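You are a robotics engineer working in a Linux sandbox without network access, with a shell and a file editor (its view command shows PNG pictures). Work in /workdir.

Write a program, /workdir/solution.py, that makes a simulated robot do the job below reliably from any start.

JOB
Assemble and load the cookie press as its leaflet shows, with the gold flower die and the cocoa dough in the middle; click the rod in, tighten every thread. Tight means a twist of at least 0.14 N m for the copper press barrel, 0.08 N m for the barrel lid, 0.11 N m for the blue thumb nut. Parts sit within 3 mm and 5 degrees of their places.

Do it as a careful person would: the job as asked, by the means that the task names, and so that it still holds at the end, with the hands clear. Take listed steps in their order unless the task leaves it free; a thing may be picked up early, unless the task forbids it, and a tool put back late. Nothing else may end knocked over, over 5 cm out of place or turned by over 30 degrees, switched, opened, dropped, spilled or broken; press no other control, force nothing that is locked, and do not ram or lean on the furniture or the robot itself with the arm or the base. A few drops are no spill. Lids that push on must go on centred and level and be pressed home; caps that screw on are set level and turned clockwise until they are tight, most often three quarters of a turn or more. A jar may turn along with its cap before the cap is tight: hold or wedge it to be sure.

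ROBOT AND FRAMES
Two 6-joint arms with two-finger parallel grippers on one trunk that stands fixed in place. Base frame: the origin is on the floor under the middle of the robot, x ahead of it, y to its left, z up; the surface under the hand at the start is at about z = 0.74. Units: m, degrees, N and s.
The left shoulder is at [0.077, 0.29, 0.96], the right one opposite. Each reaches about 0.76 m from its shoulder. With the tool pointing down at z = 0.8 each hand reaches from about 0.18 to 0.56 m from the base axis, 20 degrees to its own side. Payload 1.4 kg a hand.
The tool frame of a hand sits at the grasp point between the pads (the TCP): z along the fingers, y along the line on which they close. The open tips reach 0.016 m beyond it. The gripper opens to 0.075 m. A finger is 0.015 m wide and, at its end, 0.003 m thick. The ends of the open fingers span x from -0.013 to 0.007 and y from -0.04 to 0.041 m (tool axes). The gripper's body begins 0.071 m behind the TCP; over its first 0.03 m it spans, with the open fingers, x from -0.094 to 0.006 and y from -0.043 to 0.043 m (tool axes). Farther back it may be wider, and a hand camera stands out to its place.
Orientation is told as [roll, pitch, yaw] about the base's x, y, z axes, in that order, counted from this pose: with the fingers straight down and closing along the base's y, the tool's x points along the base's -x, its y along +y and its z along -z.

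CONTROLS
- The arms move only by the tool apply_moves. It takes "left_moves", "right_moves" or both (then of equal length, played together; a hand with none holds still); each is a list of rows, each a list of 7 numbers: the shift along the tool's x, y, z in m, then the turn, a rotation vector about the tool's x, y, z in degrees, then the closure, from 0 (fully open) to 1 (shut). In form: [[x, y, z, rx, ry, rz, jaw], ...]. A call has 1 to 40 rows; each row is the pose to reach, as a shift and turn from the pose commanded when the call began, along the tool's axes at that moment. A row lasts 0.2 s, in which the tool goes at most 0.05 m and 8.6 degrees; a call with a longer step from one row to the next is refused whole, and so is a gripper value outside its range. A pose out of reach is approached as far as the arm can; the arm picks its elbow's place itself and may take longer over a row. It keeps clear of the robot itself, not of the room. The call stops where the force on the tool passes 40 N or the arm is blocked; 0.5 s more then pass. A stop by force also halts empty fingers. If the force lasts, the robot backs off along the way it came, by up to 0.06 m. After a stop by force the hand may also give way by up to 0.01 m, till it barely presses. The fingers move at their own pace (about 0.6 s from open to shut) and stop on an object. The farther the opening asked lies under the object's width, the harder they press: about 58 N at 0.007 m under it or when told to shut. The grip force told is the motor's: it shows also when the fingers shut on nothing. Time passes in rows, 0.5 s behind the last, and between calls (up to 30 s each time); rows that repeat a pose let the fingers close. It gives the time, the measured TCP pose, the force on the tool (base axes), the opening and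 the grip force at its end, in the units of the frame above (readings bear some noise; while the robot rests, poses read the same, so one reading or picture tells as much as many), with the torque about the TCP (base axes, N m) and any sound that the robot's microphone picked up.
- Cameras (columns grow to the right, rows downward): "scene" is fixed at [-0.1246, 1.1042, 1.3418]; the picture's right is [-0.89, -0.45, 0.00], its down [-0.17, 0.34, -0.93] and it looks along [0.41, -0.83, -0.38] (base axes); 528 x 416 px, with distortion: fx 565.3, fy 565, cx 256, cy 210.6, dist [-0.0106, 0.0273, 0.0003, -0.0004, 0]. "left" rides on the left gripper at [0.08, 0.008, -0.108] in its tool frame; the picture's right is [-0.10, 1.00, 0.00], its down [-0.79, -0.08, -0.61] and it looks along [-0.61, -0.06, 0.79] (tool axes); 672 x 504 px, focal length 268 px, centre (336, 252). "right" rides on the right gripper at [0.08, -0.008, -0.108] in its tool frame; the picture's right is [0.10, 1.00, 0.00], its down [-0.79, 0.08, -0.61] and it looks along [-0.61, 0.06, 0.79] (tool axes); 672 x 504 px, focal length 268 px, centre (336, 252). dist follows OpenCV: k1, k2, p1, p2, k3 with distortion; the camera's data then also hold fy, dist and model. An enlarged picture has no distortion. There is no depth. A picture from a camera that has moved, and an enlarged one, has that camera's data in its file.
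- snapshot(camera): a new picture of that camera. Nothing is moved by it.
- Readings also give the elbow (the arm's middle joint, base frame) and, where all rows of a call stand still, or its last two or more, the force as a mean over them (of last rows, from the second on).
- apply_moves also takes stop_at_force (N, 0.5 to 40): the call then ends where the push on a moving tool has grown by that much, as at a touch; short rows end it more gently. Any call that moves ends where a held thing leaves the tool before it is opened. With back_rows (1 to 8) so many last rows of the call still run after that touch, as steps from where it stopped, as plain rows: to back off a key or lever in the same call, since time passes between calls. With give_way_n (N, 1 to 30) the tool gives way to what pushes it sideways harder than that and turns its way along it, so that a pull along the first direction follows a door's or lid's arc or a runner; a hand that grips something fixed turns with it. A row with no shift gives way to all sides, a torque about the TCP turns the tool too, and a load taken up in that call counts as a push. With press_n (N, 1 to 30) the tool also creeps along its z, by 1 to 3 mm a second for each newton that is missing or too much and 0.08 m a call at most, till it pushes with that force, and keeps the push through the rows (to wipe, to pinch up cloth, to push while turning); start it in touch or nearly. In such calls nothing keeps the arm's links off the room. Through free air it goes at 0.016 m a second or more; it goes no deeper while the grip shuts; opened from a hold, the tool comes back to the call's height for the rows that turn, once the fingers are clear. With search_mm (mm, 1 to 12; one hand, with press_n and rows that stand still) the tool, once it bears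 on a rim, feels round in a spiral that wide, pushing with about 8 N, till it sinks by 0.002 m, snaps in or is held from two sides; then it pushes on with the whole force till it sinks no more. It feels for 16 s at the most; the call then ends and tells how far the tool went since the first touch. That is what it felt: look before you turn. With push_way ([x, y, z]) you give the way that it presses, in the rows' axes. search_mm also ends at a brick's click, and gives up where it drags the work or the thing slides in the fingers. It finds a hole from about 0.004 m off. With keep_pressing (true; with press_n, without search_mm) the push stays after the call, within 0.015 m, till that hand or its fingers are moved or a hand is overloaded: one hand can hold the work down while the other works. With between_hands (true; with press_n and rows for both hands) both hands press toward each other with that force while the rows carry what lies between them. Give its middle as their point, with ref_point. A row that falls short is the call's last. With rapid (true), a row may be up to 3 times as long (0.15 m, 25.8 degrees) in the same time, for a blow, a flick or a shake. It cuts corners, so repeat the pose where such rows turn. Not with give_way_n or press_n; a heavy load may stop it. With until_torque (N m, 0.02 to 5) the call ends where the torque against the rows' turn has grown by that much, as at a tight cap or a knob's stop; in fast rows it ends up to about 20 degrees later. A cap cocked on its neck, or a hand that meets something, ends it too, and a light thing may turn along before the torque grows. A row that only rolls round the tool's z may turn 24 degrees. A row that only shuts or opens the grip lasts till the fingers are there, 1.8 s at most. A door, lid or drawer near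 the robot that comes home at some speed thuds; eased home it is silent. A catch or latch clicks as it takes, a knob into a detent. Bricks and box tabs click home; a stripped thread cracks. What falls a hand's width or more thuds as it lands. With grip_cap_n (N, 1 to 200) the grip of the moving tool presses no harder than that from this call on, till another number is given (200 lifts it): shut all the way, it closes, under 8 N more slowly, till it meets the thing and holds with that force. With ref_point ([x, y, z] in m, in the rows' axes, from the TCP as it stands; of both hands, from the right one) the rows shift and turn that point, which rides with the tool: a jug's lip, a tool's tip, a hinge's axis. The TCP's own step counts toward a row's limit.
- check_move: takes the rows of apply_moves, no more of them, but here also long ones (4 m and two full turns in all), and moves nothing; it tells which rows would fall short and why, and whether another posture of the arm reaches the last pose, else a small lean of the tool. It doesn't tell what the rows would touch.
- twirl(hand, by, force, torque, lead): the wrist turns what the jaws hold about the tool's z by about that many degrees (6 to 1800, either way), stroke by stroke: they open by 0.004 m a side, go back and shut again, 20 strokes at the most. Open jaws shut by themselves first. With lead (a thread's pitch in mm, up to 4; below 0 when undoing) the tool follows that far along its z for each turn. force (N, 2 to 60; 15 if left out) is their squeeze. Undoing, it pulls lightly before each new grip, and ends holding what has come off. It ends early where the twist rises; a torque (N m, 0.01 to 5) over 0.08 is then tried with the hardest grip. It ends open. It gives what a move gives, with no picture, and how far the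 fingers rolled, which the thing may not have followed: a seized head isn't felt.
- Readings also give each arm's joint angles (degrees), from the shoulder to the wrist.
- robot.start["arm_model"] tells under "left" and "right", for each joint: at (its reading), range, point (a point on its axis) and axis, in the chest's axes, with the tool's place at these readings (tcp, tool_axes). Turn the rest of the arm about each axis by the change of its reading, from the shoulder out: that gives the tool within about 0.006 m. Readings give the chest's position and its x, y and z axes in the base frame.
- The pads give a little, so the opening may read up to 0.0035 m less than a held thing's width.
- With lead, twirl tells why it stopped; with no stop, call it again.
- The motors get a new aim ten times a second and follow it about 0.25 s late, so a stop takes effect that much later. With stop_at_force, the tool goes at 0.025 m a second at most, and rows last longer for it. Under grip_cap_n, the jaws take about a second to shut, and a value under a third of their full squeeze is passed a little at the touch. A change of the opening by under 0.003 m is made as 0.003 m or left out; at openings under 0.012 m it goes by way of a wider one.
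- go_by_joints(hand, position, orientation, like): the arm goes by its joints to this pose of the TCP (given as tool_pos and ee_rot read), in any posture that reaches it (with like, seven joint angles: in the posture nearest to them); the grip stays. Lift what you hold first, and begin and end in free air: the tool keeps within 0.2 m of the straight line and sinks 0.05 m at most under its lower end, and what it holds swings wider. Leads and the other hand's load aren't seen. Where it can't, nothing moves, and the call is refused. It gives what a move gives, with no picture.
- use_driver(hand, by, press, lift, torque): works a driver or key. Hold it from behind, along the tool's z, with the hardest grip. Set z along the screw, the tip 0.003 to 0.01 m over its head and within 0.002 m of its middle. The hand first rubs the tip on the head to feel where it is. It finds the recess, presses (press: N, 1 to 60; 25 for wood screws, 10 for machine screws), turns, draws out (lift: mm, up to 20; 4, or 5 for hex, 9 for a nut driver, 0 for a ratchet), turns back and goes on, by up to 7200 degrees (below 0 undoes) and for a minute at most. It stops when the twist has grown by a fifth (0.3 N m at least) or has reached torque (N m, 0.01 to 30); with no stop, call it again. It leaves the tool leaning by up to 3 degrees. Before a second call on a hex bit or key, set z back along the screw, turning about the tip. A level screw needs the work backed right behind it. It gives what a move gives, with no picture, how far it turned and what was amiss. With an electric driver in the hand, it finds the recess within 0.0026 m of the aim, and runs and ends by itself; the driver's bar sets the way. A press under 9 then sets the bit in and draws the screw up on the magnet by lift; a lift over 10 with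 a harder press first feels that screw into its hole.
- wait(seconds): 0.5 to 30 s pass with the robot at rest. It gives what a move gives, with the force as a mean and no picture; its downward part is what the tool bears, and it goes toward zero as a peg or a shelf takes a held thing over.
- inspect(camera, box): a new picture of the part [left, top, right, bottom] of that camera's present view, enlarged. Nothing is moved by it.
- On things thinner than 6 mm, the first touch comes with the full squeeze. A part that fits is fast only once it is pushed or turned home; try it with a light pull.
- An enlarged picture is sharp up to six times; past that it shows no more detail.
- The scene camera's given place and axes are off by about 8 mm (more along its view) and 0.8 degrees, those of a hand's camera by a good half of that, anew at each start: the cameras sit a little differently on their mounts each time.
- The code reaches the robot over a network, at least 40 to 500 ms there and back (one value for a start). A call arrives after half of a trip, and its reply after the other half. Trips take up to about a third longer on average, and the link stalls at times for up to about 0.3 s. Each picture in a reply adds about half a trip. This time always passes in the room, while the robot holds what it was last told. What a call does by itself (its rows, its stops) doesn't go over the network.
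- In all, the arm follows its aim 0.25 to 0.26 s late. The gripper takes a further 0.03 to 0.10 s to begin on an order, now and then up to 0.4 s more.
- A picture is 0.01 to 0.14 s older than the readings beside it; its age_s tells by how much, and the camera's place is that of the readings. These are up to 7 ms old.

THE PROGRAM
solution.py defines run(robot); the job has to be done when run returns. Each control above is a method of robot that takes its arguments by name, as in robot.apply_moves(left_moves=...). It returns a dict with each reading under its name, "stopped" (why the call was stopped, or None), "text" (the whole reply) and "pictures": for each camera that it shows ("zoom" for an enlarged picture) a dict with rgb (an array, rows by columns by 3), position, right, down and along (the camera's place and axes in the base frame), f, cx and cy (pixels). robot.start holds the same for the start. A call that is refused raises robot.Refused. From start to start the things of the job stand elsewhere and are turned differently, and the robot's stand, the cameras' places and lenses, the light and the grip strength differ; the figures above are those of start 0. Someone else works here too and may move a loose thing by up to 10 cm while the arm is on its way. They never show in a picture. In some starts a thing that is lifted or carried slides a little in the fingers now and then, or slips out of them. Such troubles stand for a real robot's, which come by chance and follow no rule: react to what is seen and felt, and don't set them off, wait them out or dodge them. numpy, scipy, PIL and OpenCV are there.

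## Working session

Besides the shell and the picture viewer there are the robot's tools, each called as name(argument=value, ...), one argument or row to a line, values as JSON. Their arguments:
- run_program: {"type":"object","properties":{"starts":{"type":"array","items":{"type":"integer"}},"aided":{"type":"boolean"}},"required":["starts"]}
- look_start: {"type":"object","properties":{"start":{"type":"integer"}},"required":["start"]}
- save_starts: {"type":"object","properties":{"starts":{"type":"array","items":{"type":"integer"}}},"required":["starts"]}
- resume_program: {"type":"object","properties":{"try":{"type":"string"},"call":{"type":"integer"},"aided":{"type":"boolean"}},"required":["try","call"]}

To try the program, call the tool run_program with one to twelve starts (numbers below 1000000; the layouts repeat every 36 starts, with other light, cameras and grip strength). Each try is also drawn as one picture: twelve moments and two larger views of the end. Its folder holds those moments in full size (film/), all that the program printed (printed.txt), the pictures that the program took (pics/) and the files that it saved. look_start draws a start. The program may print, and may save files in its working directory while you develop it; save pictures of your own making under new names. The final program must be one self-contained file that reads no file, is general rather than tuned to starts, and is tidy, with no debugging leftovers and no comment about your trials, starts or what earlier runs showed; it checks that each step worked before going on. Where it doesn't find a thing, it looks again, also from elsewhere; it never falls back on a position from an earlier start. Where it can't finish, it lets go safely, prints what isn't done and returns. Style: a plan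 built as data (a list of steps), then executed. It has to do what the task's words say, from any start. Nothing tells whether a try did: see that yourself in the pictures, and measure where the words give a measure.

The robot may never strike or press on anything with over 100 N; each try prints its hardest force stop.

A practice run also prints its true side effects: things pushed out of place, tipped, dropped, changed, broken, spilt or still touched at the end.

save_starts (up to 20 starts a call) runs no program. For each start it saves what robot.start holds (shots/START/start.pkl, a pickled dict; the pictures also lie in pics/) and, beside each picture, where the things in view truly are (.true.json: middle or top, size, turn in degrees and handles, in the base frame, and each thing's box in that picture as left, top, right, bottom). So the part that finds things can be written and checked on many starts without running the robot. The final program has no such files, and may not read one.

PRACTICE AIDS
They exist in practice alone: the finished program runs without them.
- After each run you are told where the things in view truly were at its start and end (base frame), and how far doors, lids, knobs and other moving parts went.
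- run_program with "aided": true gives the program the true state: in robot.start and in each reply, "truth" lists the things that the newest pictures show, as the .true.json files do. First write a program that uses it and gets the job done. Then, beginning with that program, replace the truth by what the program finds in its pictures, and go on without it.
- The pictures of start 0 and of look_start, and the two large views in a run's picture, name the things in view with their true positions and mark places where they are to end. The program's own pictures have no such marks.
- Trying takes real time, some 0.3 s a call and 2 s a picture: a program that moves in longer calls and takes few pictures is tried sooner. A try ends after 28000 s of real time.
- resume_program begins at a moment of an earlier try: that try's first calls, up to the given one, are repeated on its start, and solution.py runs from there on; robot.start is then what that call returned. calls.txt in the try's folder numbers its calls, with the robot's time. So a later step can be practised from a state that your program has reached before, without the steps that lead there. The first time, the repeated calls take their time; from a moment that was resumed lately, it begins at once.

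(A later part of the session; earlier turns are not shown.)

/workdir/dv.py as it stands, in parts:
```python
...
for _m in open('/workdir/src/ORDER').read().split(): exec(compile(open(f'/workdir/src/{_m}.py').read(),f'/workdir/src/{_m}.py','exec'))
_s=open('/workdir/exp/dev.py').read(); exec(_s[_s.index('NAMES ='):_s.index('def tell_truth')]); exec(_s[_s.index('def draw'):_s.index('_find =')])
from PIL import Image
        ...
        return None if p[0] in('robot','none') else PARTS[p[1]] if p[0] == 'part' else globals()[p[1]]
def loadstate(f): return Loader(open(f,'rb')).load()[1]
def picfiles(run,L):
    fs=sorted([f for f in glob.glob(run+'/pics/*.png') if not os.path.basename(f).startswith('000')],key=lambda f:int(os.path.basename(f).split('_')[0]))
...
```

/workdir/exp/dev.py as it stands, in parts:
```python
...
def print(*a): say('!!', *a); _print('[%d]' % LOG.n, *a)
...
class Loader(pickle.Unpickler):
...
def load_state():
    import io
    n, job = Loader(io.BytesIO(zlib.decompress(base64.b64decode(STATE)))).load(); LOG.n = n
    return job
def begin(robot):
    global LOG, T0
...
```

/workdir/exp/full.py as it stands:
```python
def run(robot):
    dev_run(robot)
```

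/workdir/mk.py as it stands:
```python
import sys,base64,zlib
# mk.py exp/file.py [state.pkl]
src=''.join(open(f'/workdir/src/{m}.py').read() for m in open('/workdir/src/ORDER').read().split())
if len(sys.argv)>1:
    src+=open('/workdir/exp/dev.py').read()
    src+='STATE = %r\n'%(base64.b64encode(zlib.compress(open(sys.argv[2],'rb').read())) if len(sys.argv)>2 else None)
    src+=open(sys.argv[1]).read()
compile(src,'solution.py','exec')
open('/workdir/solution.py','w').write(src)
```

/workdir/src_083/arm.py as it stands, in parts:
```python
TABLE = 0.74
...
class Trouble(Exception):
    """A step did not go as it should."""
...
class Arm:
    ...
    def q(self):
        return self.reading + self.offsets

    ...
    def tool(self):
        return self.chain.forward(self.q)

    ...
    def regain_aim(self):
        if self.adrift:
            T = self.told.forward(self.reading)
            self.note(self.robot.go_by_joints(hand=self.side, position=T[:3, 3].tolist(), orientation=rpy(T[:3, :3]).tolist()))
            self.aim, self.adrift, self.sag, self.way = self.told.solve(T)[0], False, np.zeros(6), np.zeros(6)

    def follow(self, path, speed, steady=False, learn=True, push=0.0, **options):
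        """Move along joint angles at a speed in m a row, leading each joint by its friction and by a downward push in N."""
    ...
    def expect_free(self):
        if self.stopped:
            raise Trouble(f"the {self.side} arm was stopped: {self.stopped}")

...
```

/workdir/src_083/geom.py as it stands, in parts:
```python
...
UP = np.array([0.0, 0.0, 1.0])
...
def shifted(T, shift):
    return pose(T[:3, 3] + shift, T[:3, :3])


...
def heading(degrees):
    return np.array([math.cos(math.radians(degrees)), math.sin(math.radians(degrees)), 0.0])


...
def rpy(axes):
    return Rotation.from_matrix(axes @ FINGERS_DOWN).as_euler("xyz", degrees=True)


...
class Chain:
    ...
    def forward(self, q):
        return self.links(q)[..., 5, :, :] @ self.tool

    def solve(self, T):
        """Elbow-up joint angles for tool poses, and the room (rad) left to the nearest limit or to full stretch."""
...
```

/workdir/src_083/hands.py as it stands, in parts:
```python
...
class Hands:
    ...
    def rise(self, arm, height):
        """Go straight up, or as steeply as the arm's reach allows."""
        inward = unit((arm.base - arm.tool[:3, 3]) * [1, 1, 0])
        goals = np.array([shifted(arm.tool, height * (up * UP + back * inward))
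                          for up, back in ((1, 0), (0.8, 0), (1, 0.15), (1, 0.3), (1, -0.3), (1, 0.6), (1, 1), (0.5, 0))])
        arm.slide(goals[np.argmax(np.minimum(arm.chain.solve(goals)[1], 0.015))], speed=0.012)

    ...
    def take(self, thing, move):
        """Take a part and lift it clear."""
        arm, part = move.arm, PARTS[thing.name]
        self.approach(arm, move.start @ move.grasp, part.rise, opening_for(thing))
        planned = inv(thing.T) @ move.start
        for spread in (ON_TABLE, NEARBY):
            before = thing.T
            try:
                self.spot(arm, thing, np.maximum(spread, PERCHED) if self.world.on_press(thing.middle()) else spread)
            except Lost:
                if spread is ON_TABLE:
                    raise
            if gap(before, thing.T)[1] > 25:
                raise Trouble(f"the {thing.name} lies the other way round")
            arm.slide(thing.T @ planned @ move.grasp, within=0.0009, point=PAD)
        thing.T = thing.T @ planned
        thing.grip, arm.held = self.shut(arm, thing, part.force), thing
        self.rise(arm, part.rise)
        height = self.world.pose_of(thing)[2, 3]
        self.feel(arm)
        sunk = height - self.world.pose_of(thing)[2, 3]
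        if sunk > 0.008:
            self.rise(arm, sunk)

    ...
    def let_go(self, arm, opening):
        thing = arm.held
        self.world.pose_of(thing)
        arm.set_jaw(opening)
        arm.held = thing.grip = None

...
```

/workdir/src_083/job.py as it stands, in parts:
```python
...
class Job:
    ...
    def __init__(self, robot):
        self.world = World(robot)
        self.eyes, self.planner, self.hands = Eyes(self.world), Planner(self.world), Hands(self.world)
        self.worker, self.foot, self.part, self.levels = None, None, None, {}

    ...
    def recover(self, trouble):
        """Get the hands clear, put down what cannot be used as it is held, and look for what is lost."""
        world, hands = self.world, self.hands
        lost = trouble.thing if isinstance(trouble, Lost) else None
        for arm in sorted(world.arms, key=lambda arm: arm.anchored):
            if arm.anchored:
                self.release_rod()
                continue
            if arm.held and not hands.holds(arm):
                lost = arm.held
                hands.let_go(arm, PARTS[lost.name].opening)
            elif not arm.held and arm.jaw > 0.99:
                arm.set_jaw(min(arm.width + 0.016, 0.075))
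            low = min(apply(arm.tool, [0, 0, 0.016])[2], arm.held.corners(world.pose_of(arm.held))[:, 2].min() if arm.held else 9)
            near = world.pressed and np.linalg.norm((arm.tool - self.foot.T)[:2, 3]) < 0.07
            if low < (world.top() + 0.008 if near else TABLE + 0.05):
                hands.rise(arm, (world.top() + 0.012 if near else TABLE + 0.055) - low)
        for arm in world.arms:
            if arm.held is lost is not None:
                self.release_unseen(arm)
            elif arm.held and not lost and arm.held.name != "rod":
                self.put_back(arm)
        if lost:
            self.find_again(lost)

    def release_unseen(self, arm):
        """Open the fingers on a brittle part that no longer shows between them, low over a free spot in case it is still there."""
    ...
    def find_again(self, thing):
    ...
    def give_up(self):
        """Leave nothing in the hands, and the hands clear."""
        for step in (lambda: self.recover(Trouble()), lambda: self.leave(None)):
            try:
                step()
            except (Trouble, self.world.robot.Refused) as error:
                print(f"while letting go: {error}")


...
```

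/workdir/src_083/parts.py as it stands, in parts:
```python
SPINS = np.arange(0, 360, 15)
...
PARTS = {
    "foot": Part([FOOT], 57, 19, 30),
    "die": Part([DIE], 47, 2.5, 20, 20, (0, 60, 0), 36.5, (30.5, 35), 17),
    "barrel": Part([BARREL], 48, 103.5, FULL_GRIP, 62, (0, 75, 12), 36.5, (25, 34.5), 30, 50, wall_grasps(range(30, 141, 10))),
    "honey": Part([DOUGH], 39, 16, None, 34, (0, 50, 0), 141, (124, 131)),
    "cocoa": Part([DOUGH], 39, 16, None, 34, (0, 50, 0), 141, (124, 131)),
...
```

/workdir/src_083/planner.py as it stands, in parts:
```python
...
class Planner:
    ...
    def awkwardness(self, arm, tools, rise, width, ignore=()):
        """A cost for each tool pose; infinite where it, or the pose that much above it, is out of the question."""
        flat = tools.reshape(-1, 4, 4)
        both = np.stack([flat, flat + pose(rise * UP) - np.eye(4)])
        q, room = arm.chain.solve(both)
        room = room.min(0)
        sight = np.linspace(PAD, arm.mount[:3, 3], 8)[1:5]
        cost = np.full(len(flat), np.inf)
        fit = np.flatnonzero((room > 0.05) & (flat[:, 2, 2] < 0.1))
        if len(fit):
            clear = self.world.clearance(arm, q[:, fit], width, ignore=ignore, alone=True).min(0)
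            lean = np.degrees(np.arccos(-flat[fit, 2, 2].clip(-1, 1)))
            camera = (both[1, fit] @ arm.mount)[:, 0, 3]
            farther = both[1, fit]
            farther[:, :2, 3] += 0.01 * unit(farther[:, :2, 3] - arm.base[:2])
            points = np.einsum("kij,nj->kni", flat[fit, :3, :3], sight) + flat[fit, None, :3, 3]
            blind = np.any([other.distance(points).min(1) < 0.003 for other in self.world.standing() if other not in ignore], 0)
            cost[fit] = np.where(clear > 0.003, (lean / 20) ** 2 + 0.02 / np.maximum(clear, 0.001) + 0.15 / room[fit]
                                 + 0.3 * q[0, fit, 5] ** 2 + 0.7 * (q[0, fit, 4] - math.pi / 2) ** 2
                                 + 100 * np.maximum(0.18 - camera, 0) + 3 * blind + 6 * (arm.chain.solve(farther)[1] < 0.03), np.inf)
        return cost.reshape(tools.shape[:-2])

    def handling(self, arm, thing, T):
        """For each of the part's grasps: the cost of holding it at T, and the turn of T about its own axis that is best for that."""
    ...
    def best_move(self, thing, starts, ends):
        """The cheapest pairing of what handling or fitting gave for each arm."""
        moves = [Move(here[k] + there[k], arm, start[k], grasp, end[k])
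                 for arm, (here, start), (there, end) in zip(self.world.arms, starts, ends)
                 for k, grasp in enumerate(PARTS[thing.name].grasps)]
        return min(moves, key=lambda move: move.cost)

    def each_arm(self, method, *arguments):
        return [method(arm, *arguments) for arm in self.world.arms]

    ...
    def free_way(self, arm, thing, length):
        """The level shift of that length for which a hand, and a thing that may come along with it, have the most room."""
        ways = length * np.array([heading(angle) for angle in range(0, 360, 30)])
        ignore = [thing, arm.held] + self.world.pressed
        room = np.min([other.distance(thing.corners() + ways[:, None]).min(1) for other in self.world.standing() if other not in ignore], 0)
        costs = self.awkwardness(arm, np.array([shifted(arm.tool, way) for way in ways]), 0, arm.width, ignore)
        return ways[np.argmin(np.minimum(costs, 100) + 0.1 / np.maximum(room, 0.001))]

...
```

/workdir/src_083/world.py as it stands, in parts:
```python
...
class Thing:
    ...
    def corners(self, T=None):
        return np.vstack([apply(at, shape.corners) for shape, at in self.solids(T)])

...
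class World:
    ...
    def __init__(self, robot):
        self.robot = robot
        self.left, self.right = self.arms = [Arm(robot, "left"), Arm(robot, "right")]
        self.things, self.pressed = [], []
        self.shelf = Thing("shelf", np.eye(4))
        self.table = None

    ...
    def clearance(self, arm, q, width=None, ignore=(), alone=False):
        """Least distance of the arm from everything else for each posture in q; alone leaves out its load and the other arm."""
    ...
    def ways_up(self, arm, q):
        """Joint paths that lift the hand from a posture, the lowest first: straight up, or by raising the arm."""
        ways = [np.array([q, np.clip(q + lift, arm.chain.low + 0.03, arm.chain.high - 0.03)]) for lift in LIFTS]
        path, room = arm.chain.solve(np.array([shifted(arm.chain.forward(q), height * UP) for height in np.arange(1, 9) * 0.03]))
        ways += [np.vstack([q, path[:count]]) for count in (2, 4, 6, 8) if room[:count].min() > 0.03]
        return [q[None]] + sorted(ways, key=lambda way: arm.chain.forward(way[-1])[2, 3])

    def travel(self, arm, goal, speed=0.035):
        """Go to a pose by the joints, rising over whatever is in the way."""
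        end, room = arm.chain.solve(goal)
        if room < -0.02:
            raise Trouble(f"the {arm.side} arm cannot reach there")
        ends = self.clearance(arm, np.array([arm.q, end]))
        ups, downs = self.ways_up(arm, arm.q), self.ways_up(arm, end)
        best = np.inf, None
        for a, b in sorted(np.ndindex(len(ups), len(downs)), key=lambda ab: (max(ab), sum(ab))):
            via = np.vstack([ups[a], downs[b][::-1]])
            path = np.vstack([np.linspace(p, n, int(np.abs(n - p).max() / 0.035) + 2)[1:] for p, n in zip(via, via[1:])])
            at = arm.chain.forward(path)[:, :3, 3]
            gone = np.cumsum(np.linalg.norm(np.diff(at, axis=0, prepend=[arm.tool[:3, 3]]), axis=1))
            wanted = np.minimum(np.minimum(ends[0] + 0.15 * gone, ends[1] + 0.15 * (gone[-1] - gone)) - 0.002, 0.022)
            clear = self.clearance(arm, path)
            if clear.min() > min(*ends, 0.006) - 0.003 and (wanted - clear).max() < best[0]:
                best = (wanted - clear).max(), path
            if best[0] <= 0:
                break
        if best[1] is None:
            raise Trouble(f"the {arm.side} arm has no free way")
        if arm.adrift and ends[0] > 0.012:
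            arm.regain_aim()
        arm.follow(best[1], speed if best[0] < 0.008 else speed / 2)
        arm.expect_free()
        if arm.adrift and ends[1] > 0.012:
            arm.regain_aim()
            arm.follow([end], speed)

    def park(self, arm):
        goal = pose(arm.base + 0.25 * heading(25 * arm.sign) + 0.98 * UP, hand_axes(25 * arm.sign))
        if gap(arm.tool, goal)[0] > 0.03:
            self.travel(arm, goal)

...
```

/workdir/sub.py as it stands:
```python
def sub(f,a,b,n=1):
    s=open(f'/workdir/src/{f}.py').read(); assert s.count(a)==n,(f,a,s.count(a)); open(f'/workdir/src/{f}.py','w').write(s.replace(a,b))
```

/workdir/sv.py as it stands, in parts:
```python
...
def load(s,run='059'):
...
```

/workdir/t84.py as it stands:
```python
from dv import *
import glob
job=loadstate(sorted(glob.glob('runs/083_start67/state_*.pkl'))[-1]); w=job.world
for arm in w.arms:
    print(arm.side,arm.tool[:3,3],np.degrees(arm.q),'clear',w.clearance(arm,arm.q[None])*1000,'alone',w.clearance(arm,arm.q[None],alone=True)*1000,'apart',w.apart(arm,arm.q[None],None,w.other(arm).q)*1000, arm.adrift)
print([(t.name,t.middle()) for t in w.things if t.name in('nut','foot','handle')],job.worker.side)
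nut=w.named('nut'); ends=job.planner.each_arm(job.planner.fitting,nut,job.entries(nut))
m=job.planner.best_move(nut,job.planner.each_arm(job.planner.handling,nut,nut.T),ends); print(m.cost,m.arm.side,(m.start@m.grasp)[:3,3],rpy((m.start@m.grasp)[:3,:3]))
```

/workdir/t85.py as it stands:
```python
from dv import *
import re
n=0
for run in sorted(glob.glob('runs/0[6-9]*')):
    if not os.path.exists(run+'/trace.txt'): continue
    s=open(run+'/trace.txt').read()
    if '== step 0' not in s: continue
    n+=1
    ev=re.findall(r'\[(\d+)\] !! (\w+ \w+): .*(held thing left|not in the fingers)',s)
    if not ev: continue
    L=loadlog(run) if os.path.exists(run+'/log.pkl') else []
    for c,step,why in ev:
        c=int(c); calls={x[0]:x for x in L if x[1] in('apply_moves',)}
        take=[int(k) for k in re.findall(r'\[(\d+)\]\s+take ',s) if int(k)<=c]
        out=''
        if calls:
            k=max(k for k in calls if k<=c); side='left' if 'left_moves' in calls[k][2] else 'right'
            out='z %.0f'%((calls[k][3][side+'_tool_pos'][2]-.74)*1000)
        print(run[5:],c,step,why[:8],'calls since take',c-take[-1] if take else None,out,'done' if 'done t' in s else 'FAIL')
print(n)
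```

```bash
cd /workdir && cat > e9.py <<'EOF'
from sub import sub
s=open('src/world.py').read()
a=s.index('    def travel(self'); b=s.index('    def park(self')
s=s[:a]+'''    def ways_round(self, arm, q):
        """Joint paths that lift the hand from a posture after the sidestep that leaves it the most room to rise."""
        steps = [length * heading(angle) + rise * UP for length in (0.03, 0.06, 0.1) for rise in (0, 0.03) for angle in SPINS[::2]]
        shifts = np.array([np.vstack([np.outer(np.arange(1, 7) / 6, step), step + np.outer(np.arange(1, 9) * 0.025, UP)])
                           for step in steps])
        paths, room = arm.chain.solve(np.array([[shifted(arm.chain.forward(q), shift) for shift in way] for way in shifts]))
        clear = np.where(room > 0.03, self.clearance(arm, paths), [-1] * 6 + [0.015] * 8).clip(max=0.03)
        step = np.vstack([q, paths[np.argmax(clear.min(1) + clear.mean(1)), :6]])
        return [np.vstack([step[:-1], way]) for way in self.ways_up(arm, step[-1])]

    def route(self, arm, ups, downs):
        """The first clear joint path that joins a way up to a way down, else the least tight one; and how much room it lacks."""
        ends, best = self.clearance(arm, np.array([ups[0][0], downs[0][0]])), (np.inf, None)
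        for a, b in sorted(np.ndindex(len(ups), len(downs)), key=lambda ab: (max(ab), sum(ab))):
            via = np.vstack([ups[a], downs[b][::-1]])
            path = np.vstack([np.linspace(p, n, int(np.abs(n - p).max() / 0.035) + 2)[1:] for p, n in zip(via, via[1:])])
            at = arm.chain.forward(path)[:, :3, 3]
            gone = np.cumsum(np.linalg.norm(np.diff(at, axis=0, prepend=[arm.tool[:3, 3]]), axis=1))
            wanted = np.minimum(np.minimum(ends[0] + 0.15 * gone, ends[1] + 0.15 * (gone[-1] - gone)) - 0.002, 0.022)
            clear = self.clearance(arm, path)
            if clear.min() > min(*ends, 0.006) - 0.003:
                best = min(best, ((wanted - clear).max(), path), key=first)
            if best[0] <= 0:
                break
        return best

    def travel(self, arm, goal, speed=0.035):
        """Go to a pose by the joints, over or round whatever is in the way. A pose that cannot be got to is shunned from then on."""
        end, room = arm.chain.solve(goal)
        if room < -0.02:
            raise Trouble(f"the {arm.side} arm cannot reach there")
        ups, downs = self.ways_up(arm, arm.q), self.ways_up(arm, end)
        lack, path = self.route(arm, ups, downs)
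        if lack > 0.008:
            lack, path = self.route(arm, ups + self.ways_round(arm, arm.q), downs + self.ways_round(arm, end))
        if path is None:
            self.shunned.append(goal)
            raise Trouble(f"the {arm.side} arm has no free way")
        if arm.adrift and self.clearance(arm, arm.q[None])[0] > 0.012:
            arm.regain_aim()
        arm.follow(path, speed if lack < 0.008 else speed / 2)
        arm.expect_free()
        if arm.adrift and self.clearance(arm, end[None])[0] > 0.012:
            arm.regain_aim()
            arm.follow([end], speed)

'''+s[b:]
s=s.replace("self.things, self.pressed = [], []\n        self.shelf","self.things, self.pressed, self.shunned = [], [], []\n        self.shelf")
s=s.replace("for angle in SPINS[::2]]","for angle in range(0, 360, 30)]")
open('src/world.py','w').write(s)
sub('planner','''(arm.chain.solve(farther)[1] < 0.03), np.inf)
''','''(arm.chain.solve(farther)[1] < 0.03), np.inf)
        for goal in self.world.shunned:
            cost += 8 * (np.linalg.norm((both - goal)[..., :3, :] * [1, 1, 1, 20], axis=(-1, -2)).min(0) < 0.7)
''')
sub('job','''        self.worker, self.foot, self.part, self.levels = None, None, None, {}''','''        self.worker, self.foot, self.part, self.lost, self.levels = None, None, None, None, {}''')
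sub('job','''        lost = trouble.thing if isinstance(trouble, Lost) else None
''','''        lost = self.lost = trouble.thing if isinstance(trouble, Lost) else self.lost
''')
sub('job','''                lost = arm.held
                hands.let_go(arm, PARTS[lost.name].opening)
''','''                lost = self.lost = arm.held
                hands.let_go(arm, PARTS[lost.name].opening)
                lost.T = shifted(lost.T, (TABLE - lost.corners()[:, 2].min()) * UP)
''')
sub('job','''        if lost:
            self.find_again(lost)
''','''        if lost:
            self.find_again(lost)
            self.lost = None
''')
sub('job','''        except Lost:
            thing.T = last
''','''        except Lost:
            thing.T = shifted(last, (TABLE - last[2, 3]) * UP)
''')
sub('job','''        """Leave nothing in the hands, and the hands clear."""
''','''        """Leave nothing in the hands, and the hands clear."""
        self.lost = None
''')
EOF
python3 e9.py && cat >> t84.py <<'EOF'
w.shunned=[]
arm=m.arm; end=arm.chain.solve(shifted(m.start@m.grasp,0.03*UP))[0]
t=time.time(); ups,downs=w.ways_up(arm,arm.q),w.ways_up(arm,end); print(w.route(arm,ups,downs)[0],time.time()-t, w.clearance(arm,end[None]))
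r=w.route(arm,ups+w.ways_round(arm,arm.q),downs+w.ways_round(arm,end)); print(r[0],time.time()-t)
print(np.c_[arm.chain.forward(r[1])[:,:3,3]*1000,w.clearance(arm,r[1])*1000][::3].round())
w.shunned=[shifted(m.start@m.grasp,0.03*UP)]
m=job.planner.best_move(nut,job.planner.each_arm(job.planner.handling,nut,nut.T),ends); print(m.cost,m.arm.side,(m.start@m.grasp)[:3,3],rpy((m.start@m.grasp)[:3,:3]))
EOF
sed -i 's/w=job.world$/w=job.world; w.shunned=[]/' t84.py; python3 t84.py | tail -22
```

```text
inf 1.2163958549499512 [0.01]
-0.002 3.184194564819336
[[ 380.  192.  997.   29.]
 [ 367.  196. 1027.   38.]
 [ 352.  201. 1054.   38.]
 [ 345.  201. 1068.   38.]
 [ 361.  185. 1056.   38.]
 [ 376.  169. 1042.   38.]
 [ 389.  153. 1025.   38.]
 [ 401.  136. 1006.   38.]
 [ 412.  119.  984.   28.]
 [ 421.  103.  960.   37.]
 [ 427.   86.  934.   38.]
 [ 431.   71.  906.   38.]
 [ 433.   56.  875.   38.]
 [ 433.   42.  844.   38.]
 [ 431.   39.  820.   38.]
 [ 431.   56.  815.   38.]
 [ 431.   76.  809.   38.]
 [ 431.  101.  802.   28.]
 [ 431.  126.  794.   13.]]
4.277073282658386 left [0.43 0.13 0.76] [  0.   -10.   -90.01]
```

```bash
cd /workdir && python3 - <<'EOF'
s=open('exp/dev.py').read()
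s=s.replace("LOG.n = n\n    return job","LOG.n = n\n    job.__dict__.setdefault('lost', None); job.world.__dict__.setdefault('shunned', [])\n    return job")
open('exp/dev.py','w').write(s)
s=open('dv.py').read()
s=s.replace("def loadstate(f): return Loader(open(f,'rb')).load()[1]","def loadstate(f):\n    job=Loader(open(f,'rb')).load()[1]; job.__dict__.setdefault('lost', None); job.world.__dict__.setdefault('shunned', []); return job")
open('dv.py','w').write(s)
EOF
printf 'def run(robot):\n    dev_run(robot, first=3, last=5)\n' > exp/r3.py; python3 mk.py exp/r3.py runs/083_start61/state_03.pkl
```

```text
(no output)
```

resume_program(
  try="083_start61",
  call=123,
)

```text
start 61: the program ran to its end; ended at 459 s after 122 calls; force stops 0; side effects: none; picture: runs/088_start61/film.png
truly, at the start (base frame, m): cookie press foot middle [0.475, 0.072, 0.756], turned 74.0 degrees; flower die middle [0.517, 0.366, 0.763], turned -79.0 degrees; honey dough round middle [0.449, -0.101, 0.759], turned -90.0 degrees; cocoa dough round middle [0.387, -0.065, 0.759], turned -90.0 degrees; honey dough round middle [0.387, -0.136, 0.759], turned -90.0 degrees; press piston middle [0.352, 0.105, 0.753], turned 165.0 degrees; press handle middle [0.589, -0.092, 0.746], turned 63.0 degrees; copper press barrel middle [0.594, 0.232, 0.765], turned 62.0 degrees; piston rod middle [0.593, 0.027, 0.795], turned -90.0 degrees; barrel lid middle [0.365, 0.216, 0.751], turned -15.0 degrees; blue thumb nut middle [0.466, 0.192, 0.748], turned 44.0 degrees; dough plate middle [0.408, -0.101, 0.746], turned -90.0 degrees; star die middle [0.438, 0.351, 0.763], turned -79.0 degrees; die holder middle [0.517, 0.366, 0.75], turned -79.0 degrees; rod holder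 middle [0.593, 0.027, 0.756], turned -90.0 degrees; ribbon die middle [0.596, 0.38, 0.763], turned -79.0 degrees
truly, at the end (base frame, m): cookie press foot middle [0.366, 0.25, 0.756], turned 162.0 degrees; flower die middle [0.365, 0.251, 0.76], turned -97.0 degrees; honey dough round middle [0.449, -0.101, 0.759], turned -90.0 degrees; cocoa dough round middle [0.387, -0.065, 0.759], turned -90.0 degrees; honey dough round middle [0.387, -0.136, 0.759], turned -90.0 degrees; press piston middle [0.352, 0.105, 0.753], turned 165.0 degrees; press handle middle [0.589, -0.092, 0.746], turned 63.0 degrees; copper press barrel middle [0.366, 0.25, 0.82], turned 123.0 degrees; piston rod middle [0.593, 0.027, 0.795], turned -90.0 degrees; barrel lid middle [0.361, 0.424, 0.751], turned 30.0 degrees; blue thumb nut middle [0.466, 0.192, 0.748], turned 44.0 degrees; star die middle [0.438, 0.351, 0.763], turned -79.0 degrees; die holder middle [0.517, 0.366, 0.75], turned -79.0 degrees; ribbon die middle [0.596, 0.38, 0.763], turned -79.0 degrees; rod holder middle [0.593, 0.027, 0.756], turned -90.0 degrees; sugar bee middle [0.595, 0.51, 0.764], turned 0.0 degrees
[125] insert barrel: the barrel lies the other way round
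[135] insert barrel: the left arm was stopped: stopped in row 20 (left hand): the held thing left the tool; the commanded pose is now the measured one
[245] done t 458 real 228
```

```bash
cd /workdir && (python3 dry.py $(seq 0 8) > d1.txt 2>&1 & python3 dry.py $(seq 9 17) > d2.txt 2>&1; wait; cat d1.txt d2.txt | cut -c1-110 | tail -18); python3 mk.py exp/full.py
```

```text
0 23s 861 1225 foo:L0/2 l@0.37,0.24 die:L0/3 bar:L38/14 <235> hon:L0/4 coc:L0/3 hon:L10/4 pis:L0/2 rod:L27/5 l
1 20s 934 1369 foo:L45/13 l@0.37,0.17 die:L0/3 bar:L35/22 bar:L39/15 <235> hon:R0/6 hon:L0/2 coc:L20/5 hon:R0/
2 19s 920 1337 foo:L0/2 l@0.37,0.23 die:L0/3 bar:L9/19 bar:L48/14 <235> hon:L27/7 coc:L10/4 hon:L27/7 pis:L40/
3 19s 904 1296 lid:L0/6 foo:L0/2 l@0.37,0.24 die:L0/3 bar:L38/13 <235> hon:L27/7 coc:L10/4 hon:L27/7 pis:L0/2 
4 20s 876 1264 foo:L0/2 l@0.37,0.29 die:L0/3 bar:L48/13 <235> hon:L10/4 coc:L0/3 hon:L10/4 pis:L10/2 rod:L34/7
5 23s 907 1325 foo:R20/7 foo:L0/2 l@0.31,0.35 die:L0/3 bar:L38/13 <235> hon:L27/7 coc:L10/4 hon:L27/7 pis:L0/2
6 20s 907 1298 foo:L0/2 l@0.31,0.17 die:L0/3 bar:L39/13 <235> hon:L20/5 coc:L10/4 hon:L27/7 pis:L0/2 rod:R27/6
7 21s 907 1315 bar:L2/6 foo:L10/3 l@0.34,0.19 die:L0/3 bar:L49/14 <235> hon:L20/6 coc:L10/4 hon:L20/5 pis:L10/
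8 16s 901 1338 lid:L0/6 foo:L0/2 l@0.36,0.34 die:L0/3 bar:L19/18 bar:L49/13 <235> hon:L10/4 coc:L0/3 hon:L0/5 
9 29s 926 1357 foo:L0/2 l@0.34,0.18 die:L0/3 bar:L21/20 bar:R49/15 <235> hon:L10/4 coc:L0/3 hon:L0/4 pis:L34/8
10 23s 922 1342 pis:L0/5 foo:L27/6 l@0.35,0.18 die:L0/3 bar:L2/18 bar:L49/13 <235> hon:L10/4 coc:L0/3 hon:L20/
11 18s 893 1272 foo:L0/2 l@0.32,0.16 die:L0/3 bar:L48/13 <235> hon:L20/5 coc:L10/4 hon:L20/5 pis:L0/2 rod:R27/
12 16s 878 1261 foo:L0/2 l@0.36,0.24 die:L0/3 bar:L50/15 <235> hon:L0/5 coc:L10/3 hon:L20/5 pis:L0/2 rod:L27/5
13 16s 875 1248 foo:L0/2 l@0.34,0.34 die:L0/3 bar:L48/13 <235> hon:L10/4 coc:L0/3 hon:L10/4 pis:L10/2 rod:L34/
14 18s 901 1333 foo:L0/2 l@0.34,0.16 die:L0/3 bar:R38/15 <235> hon:R27/7 coc:L0/5 hon:L27/7 pis:L0/2 rod:R27/6
15 17s 894 1288 foo:L20/4 l@0.34,0.17 die:L0/3 bar:L48/13 <235> hon:L20/5 coc:L10/4 hon:L20/5 pis:L0/2 rod:R27
16 14s 880 1238 foo:L0/2 l@0.35,0.18 die:L0/3 bar:L38/14 <235> hon:L10/4 coc:L0/3 hon:L0/3 pis:L0/2 rod:L27/6 
17 16s 884 1284 foo:L10/4 l@0.31,0.32 die:L0/3 bar:L2/19 bar:L49/13 <235> hon:L10/4 coc:L0/3 hon:L10/4 pis:L0/
```

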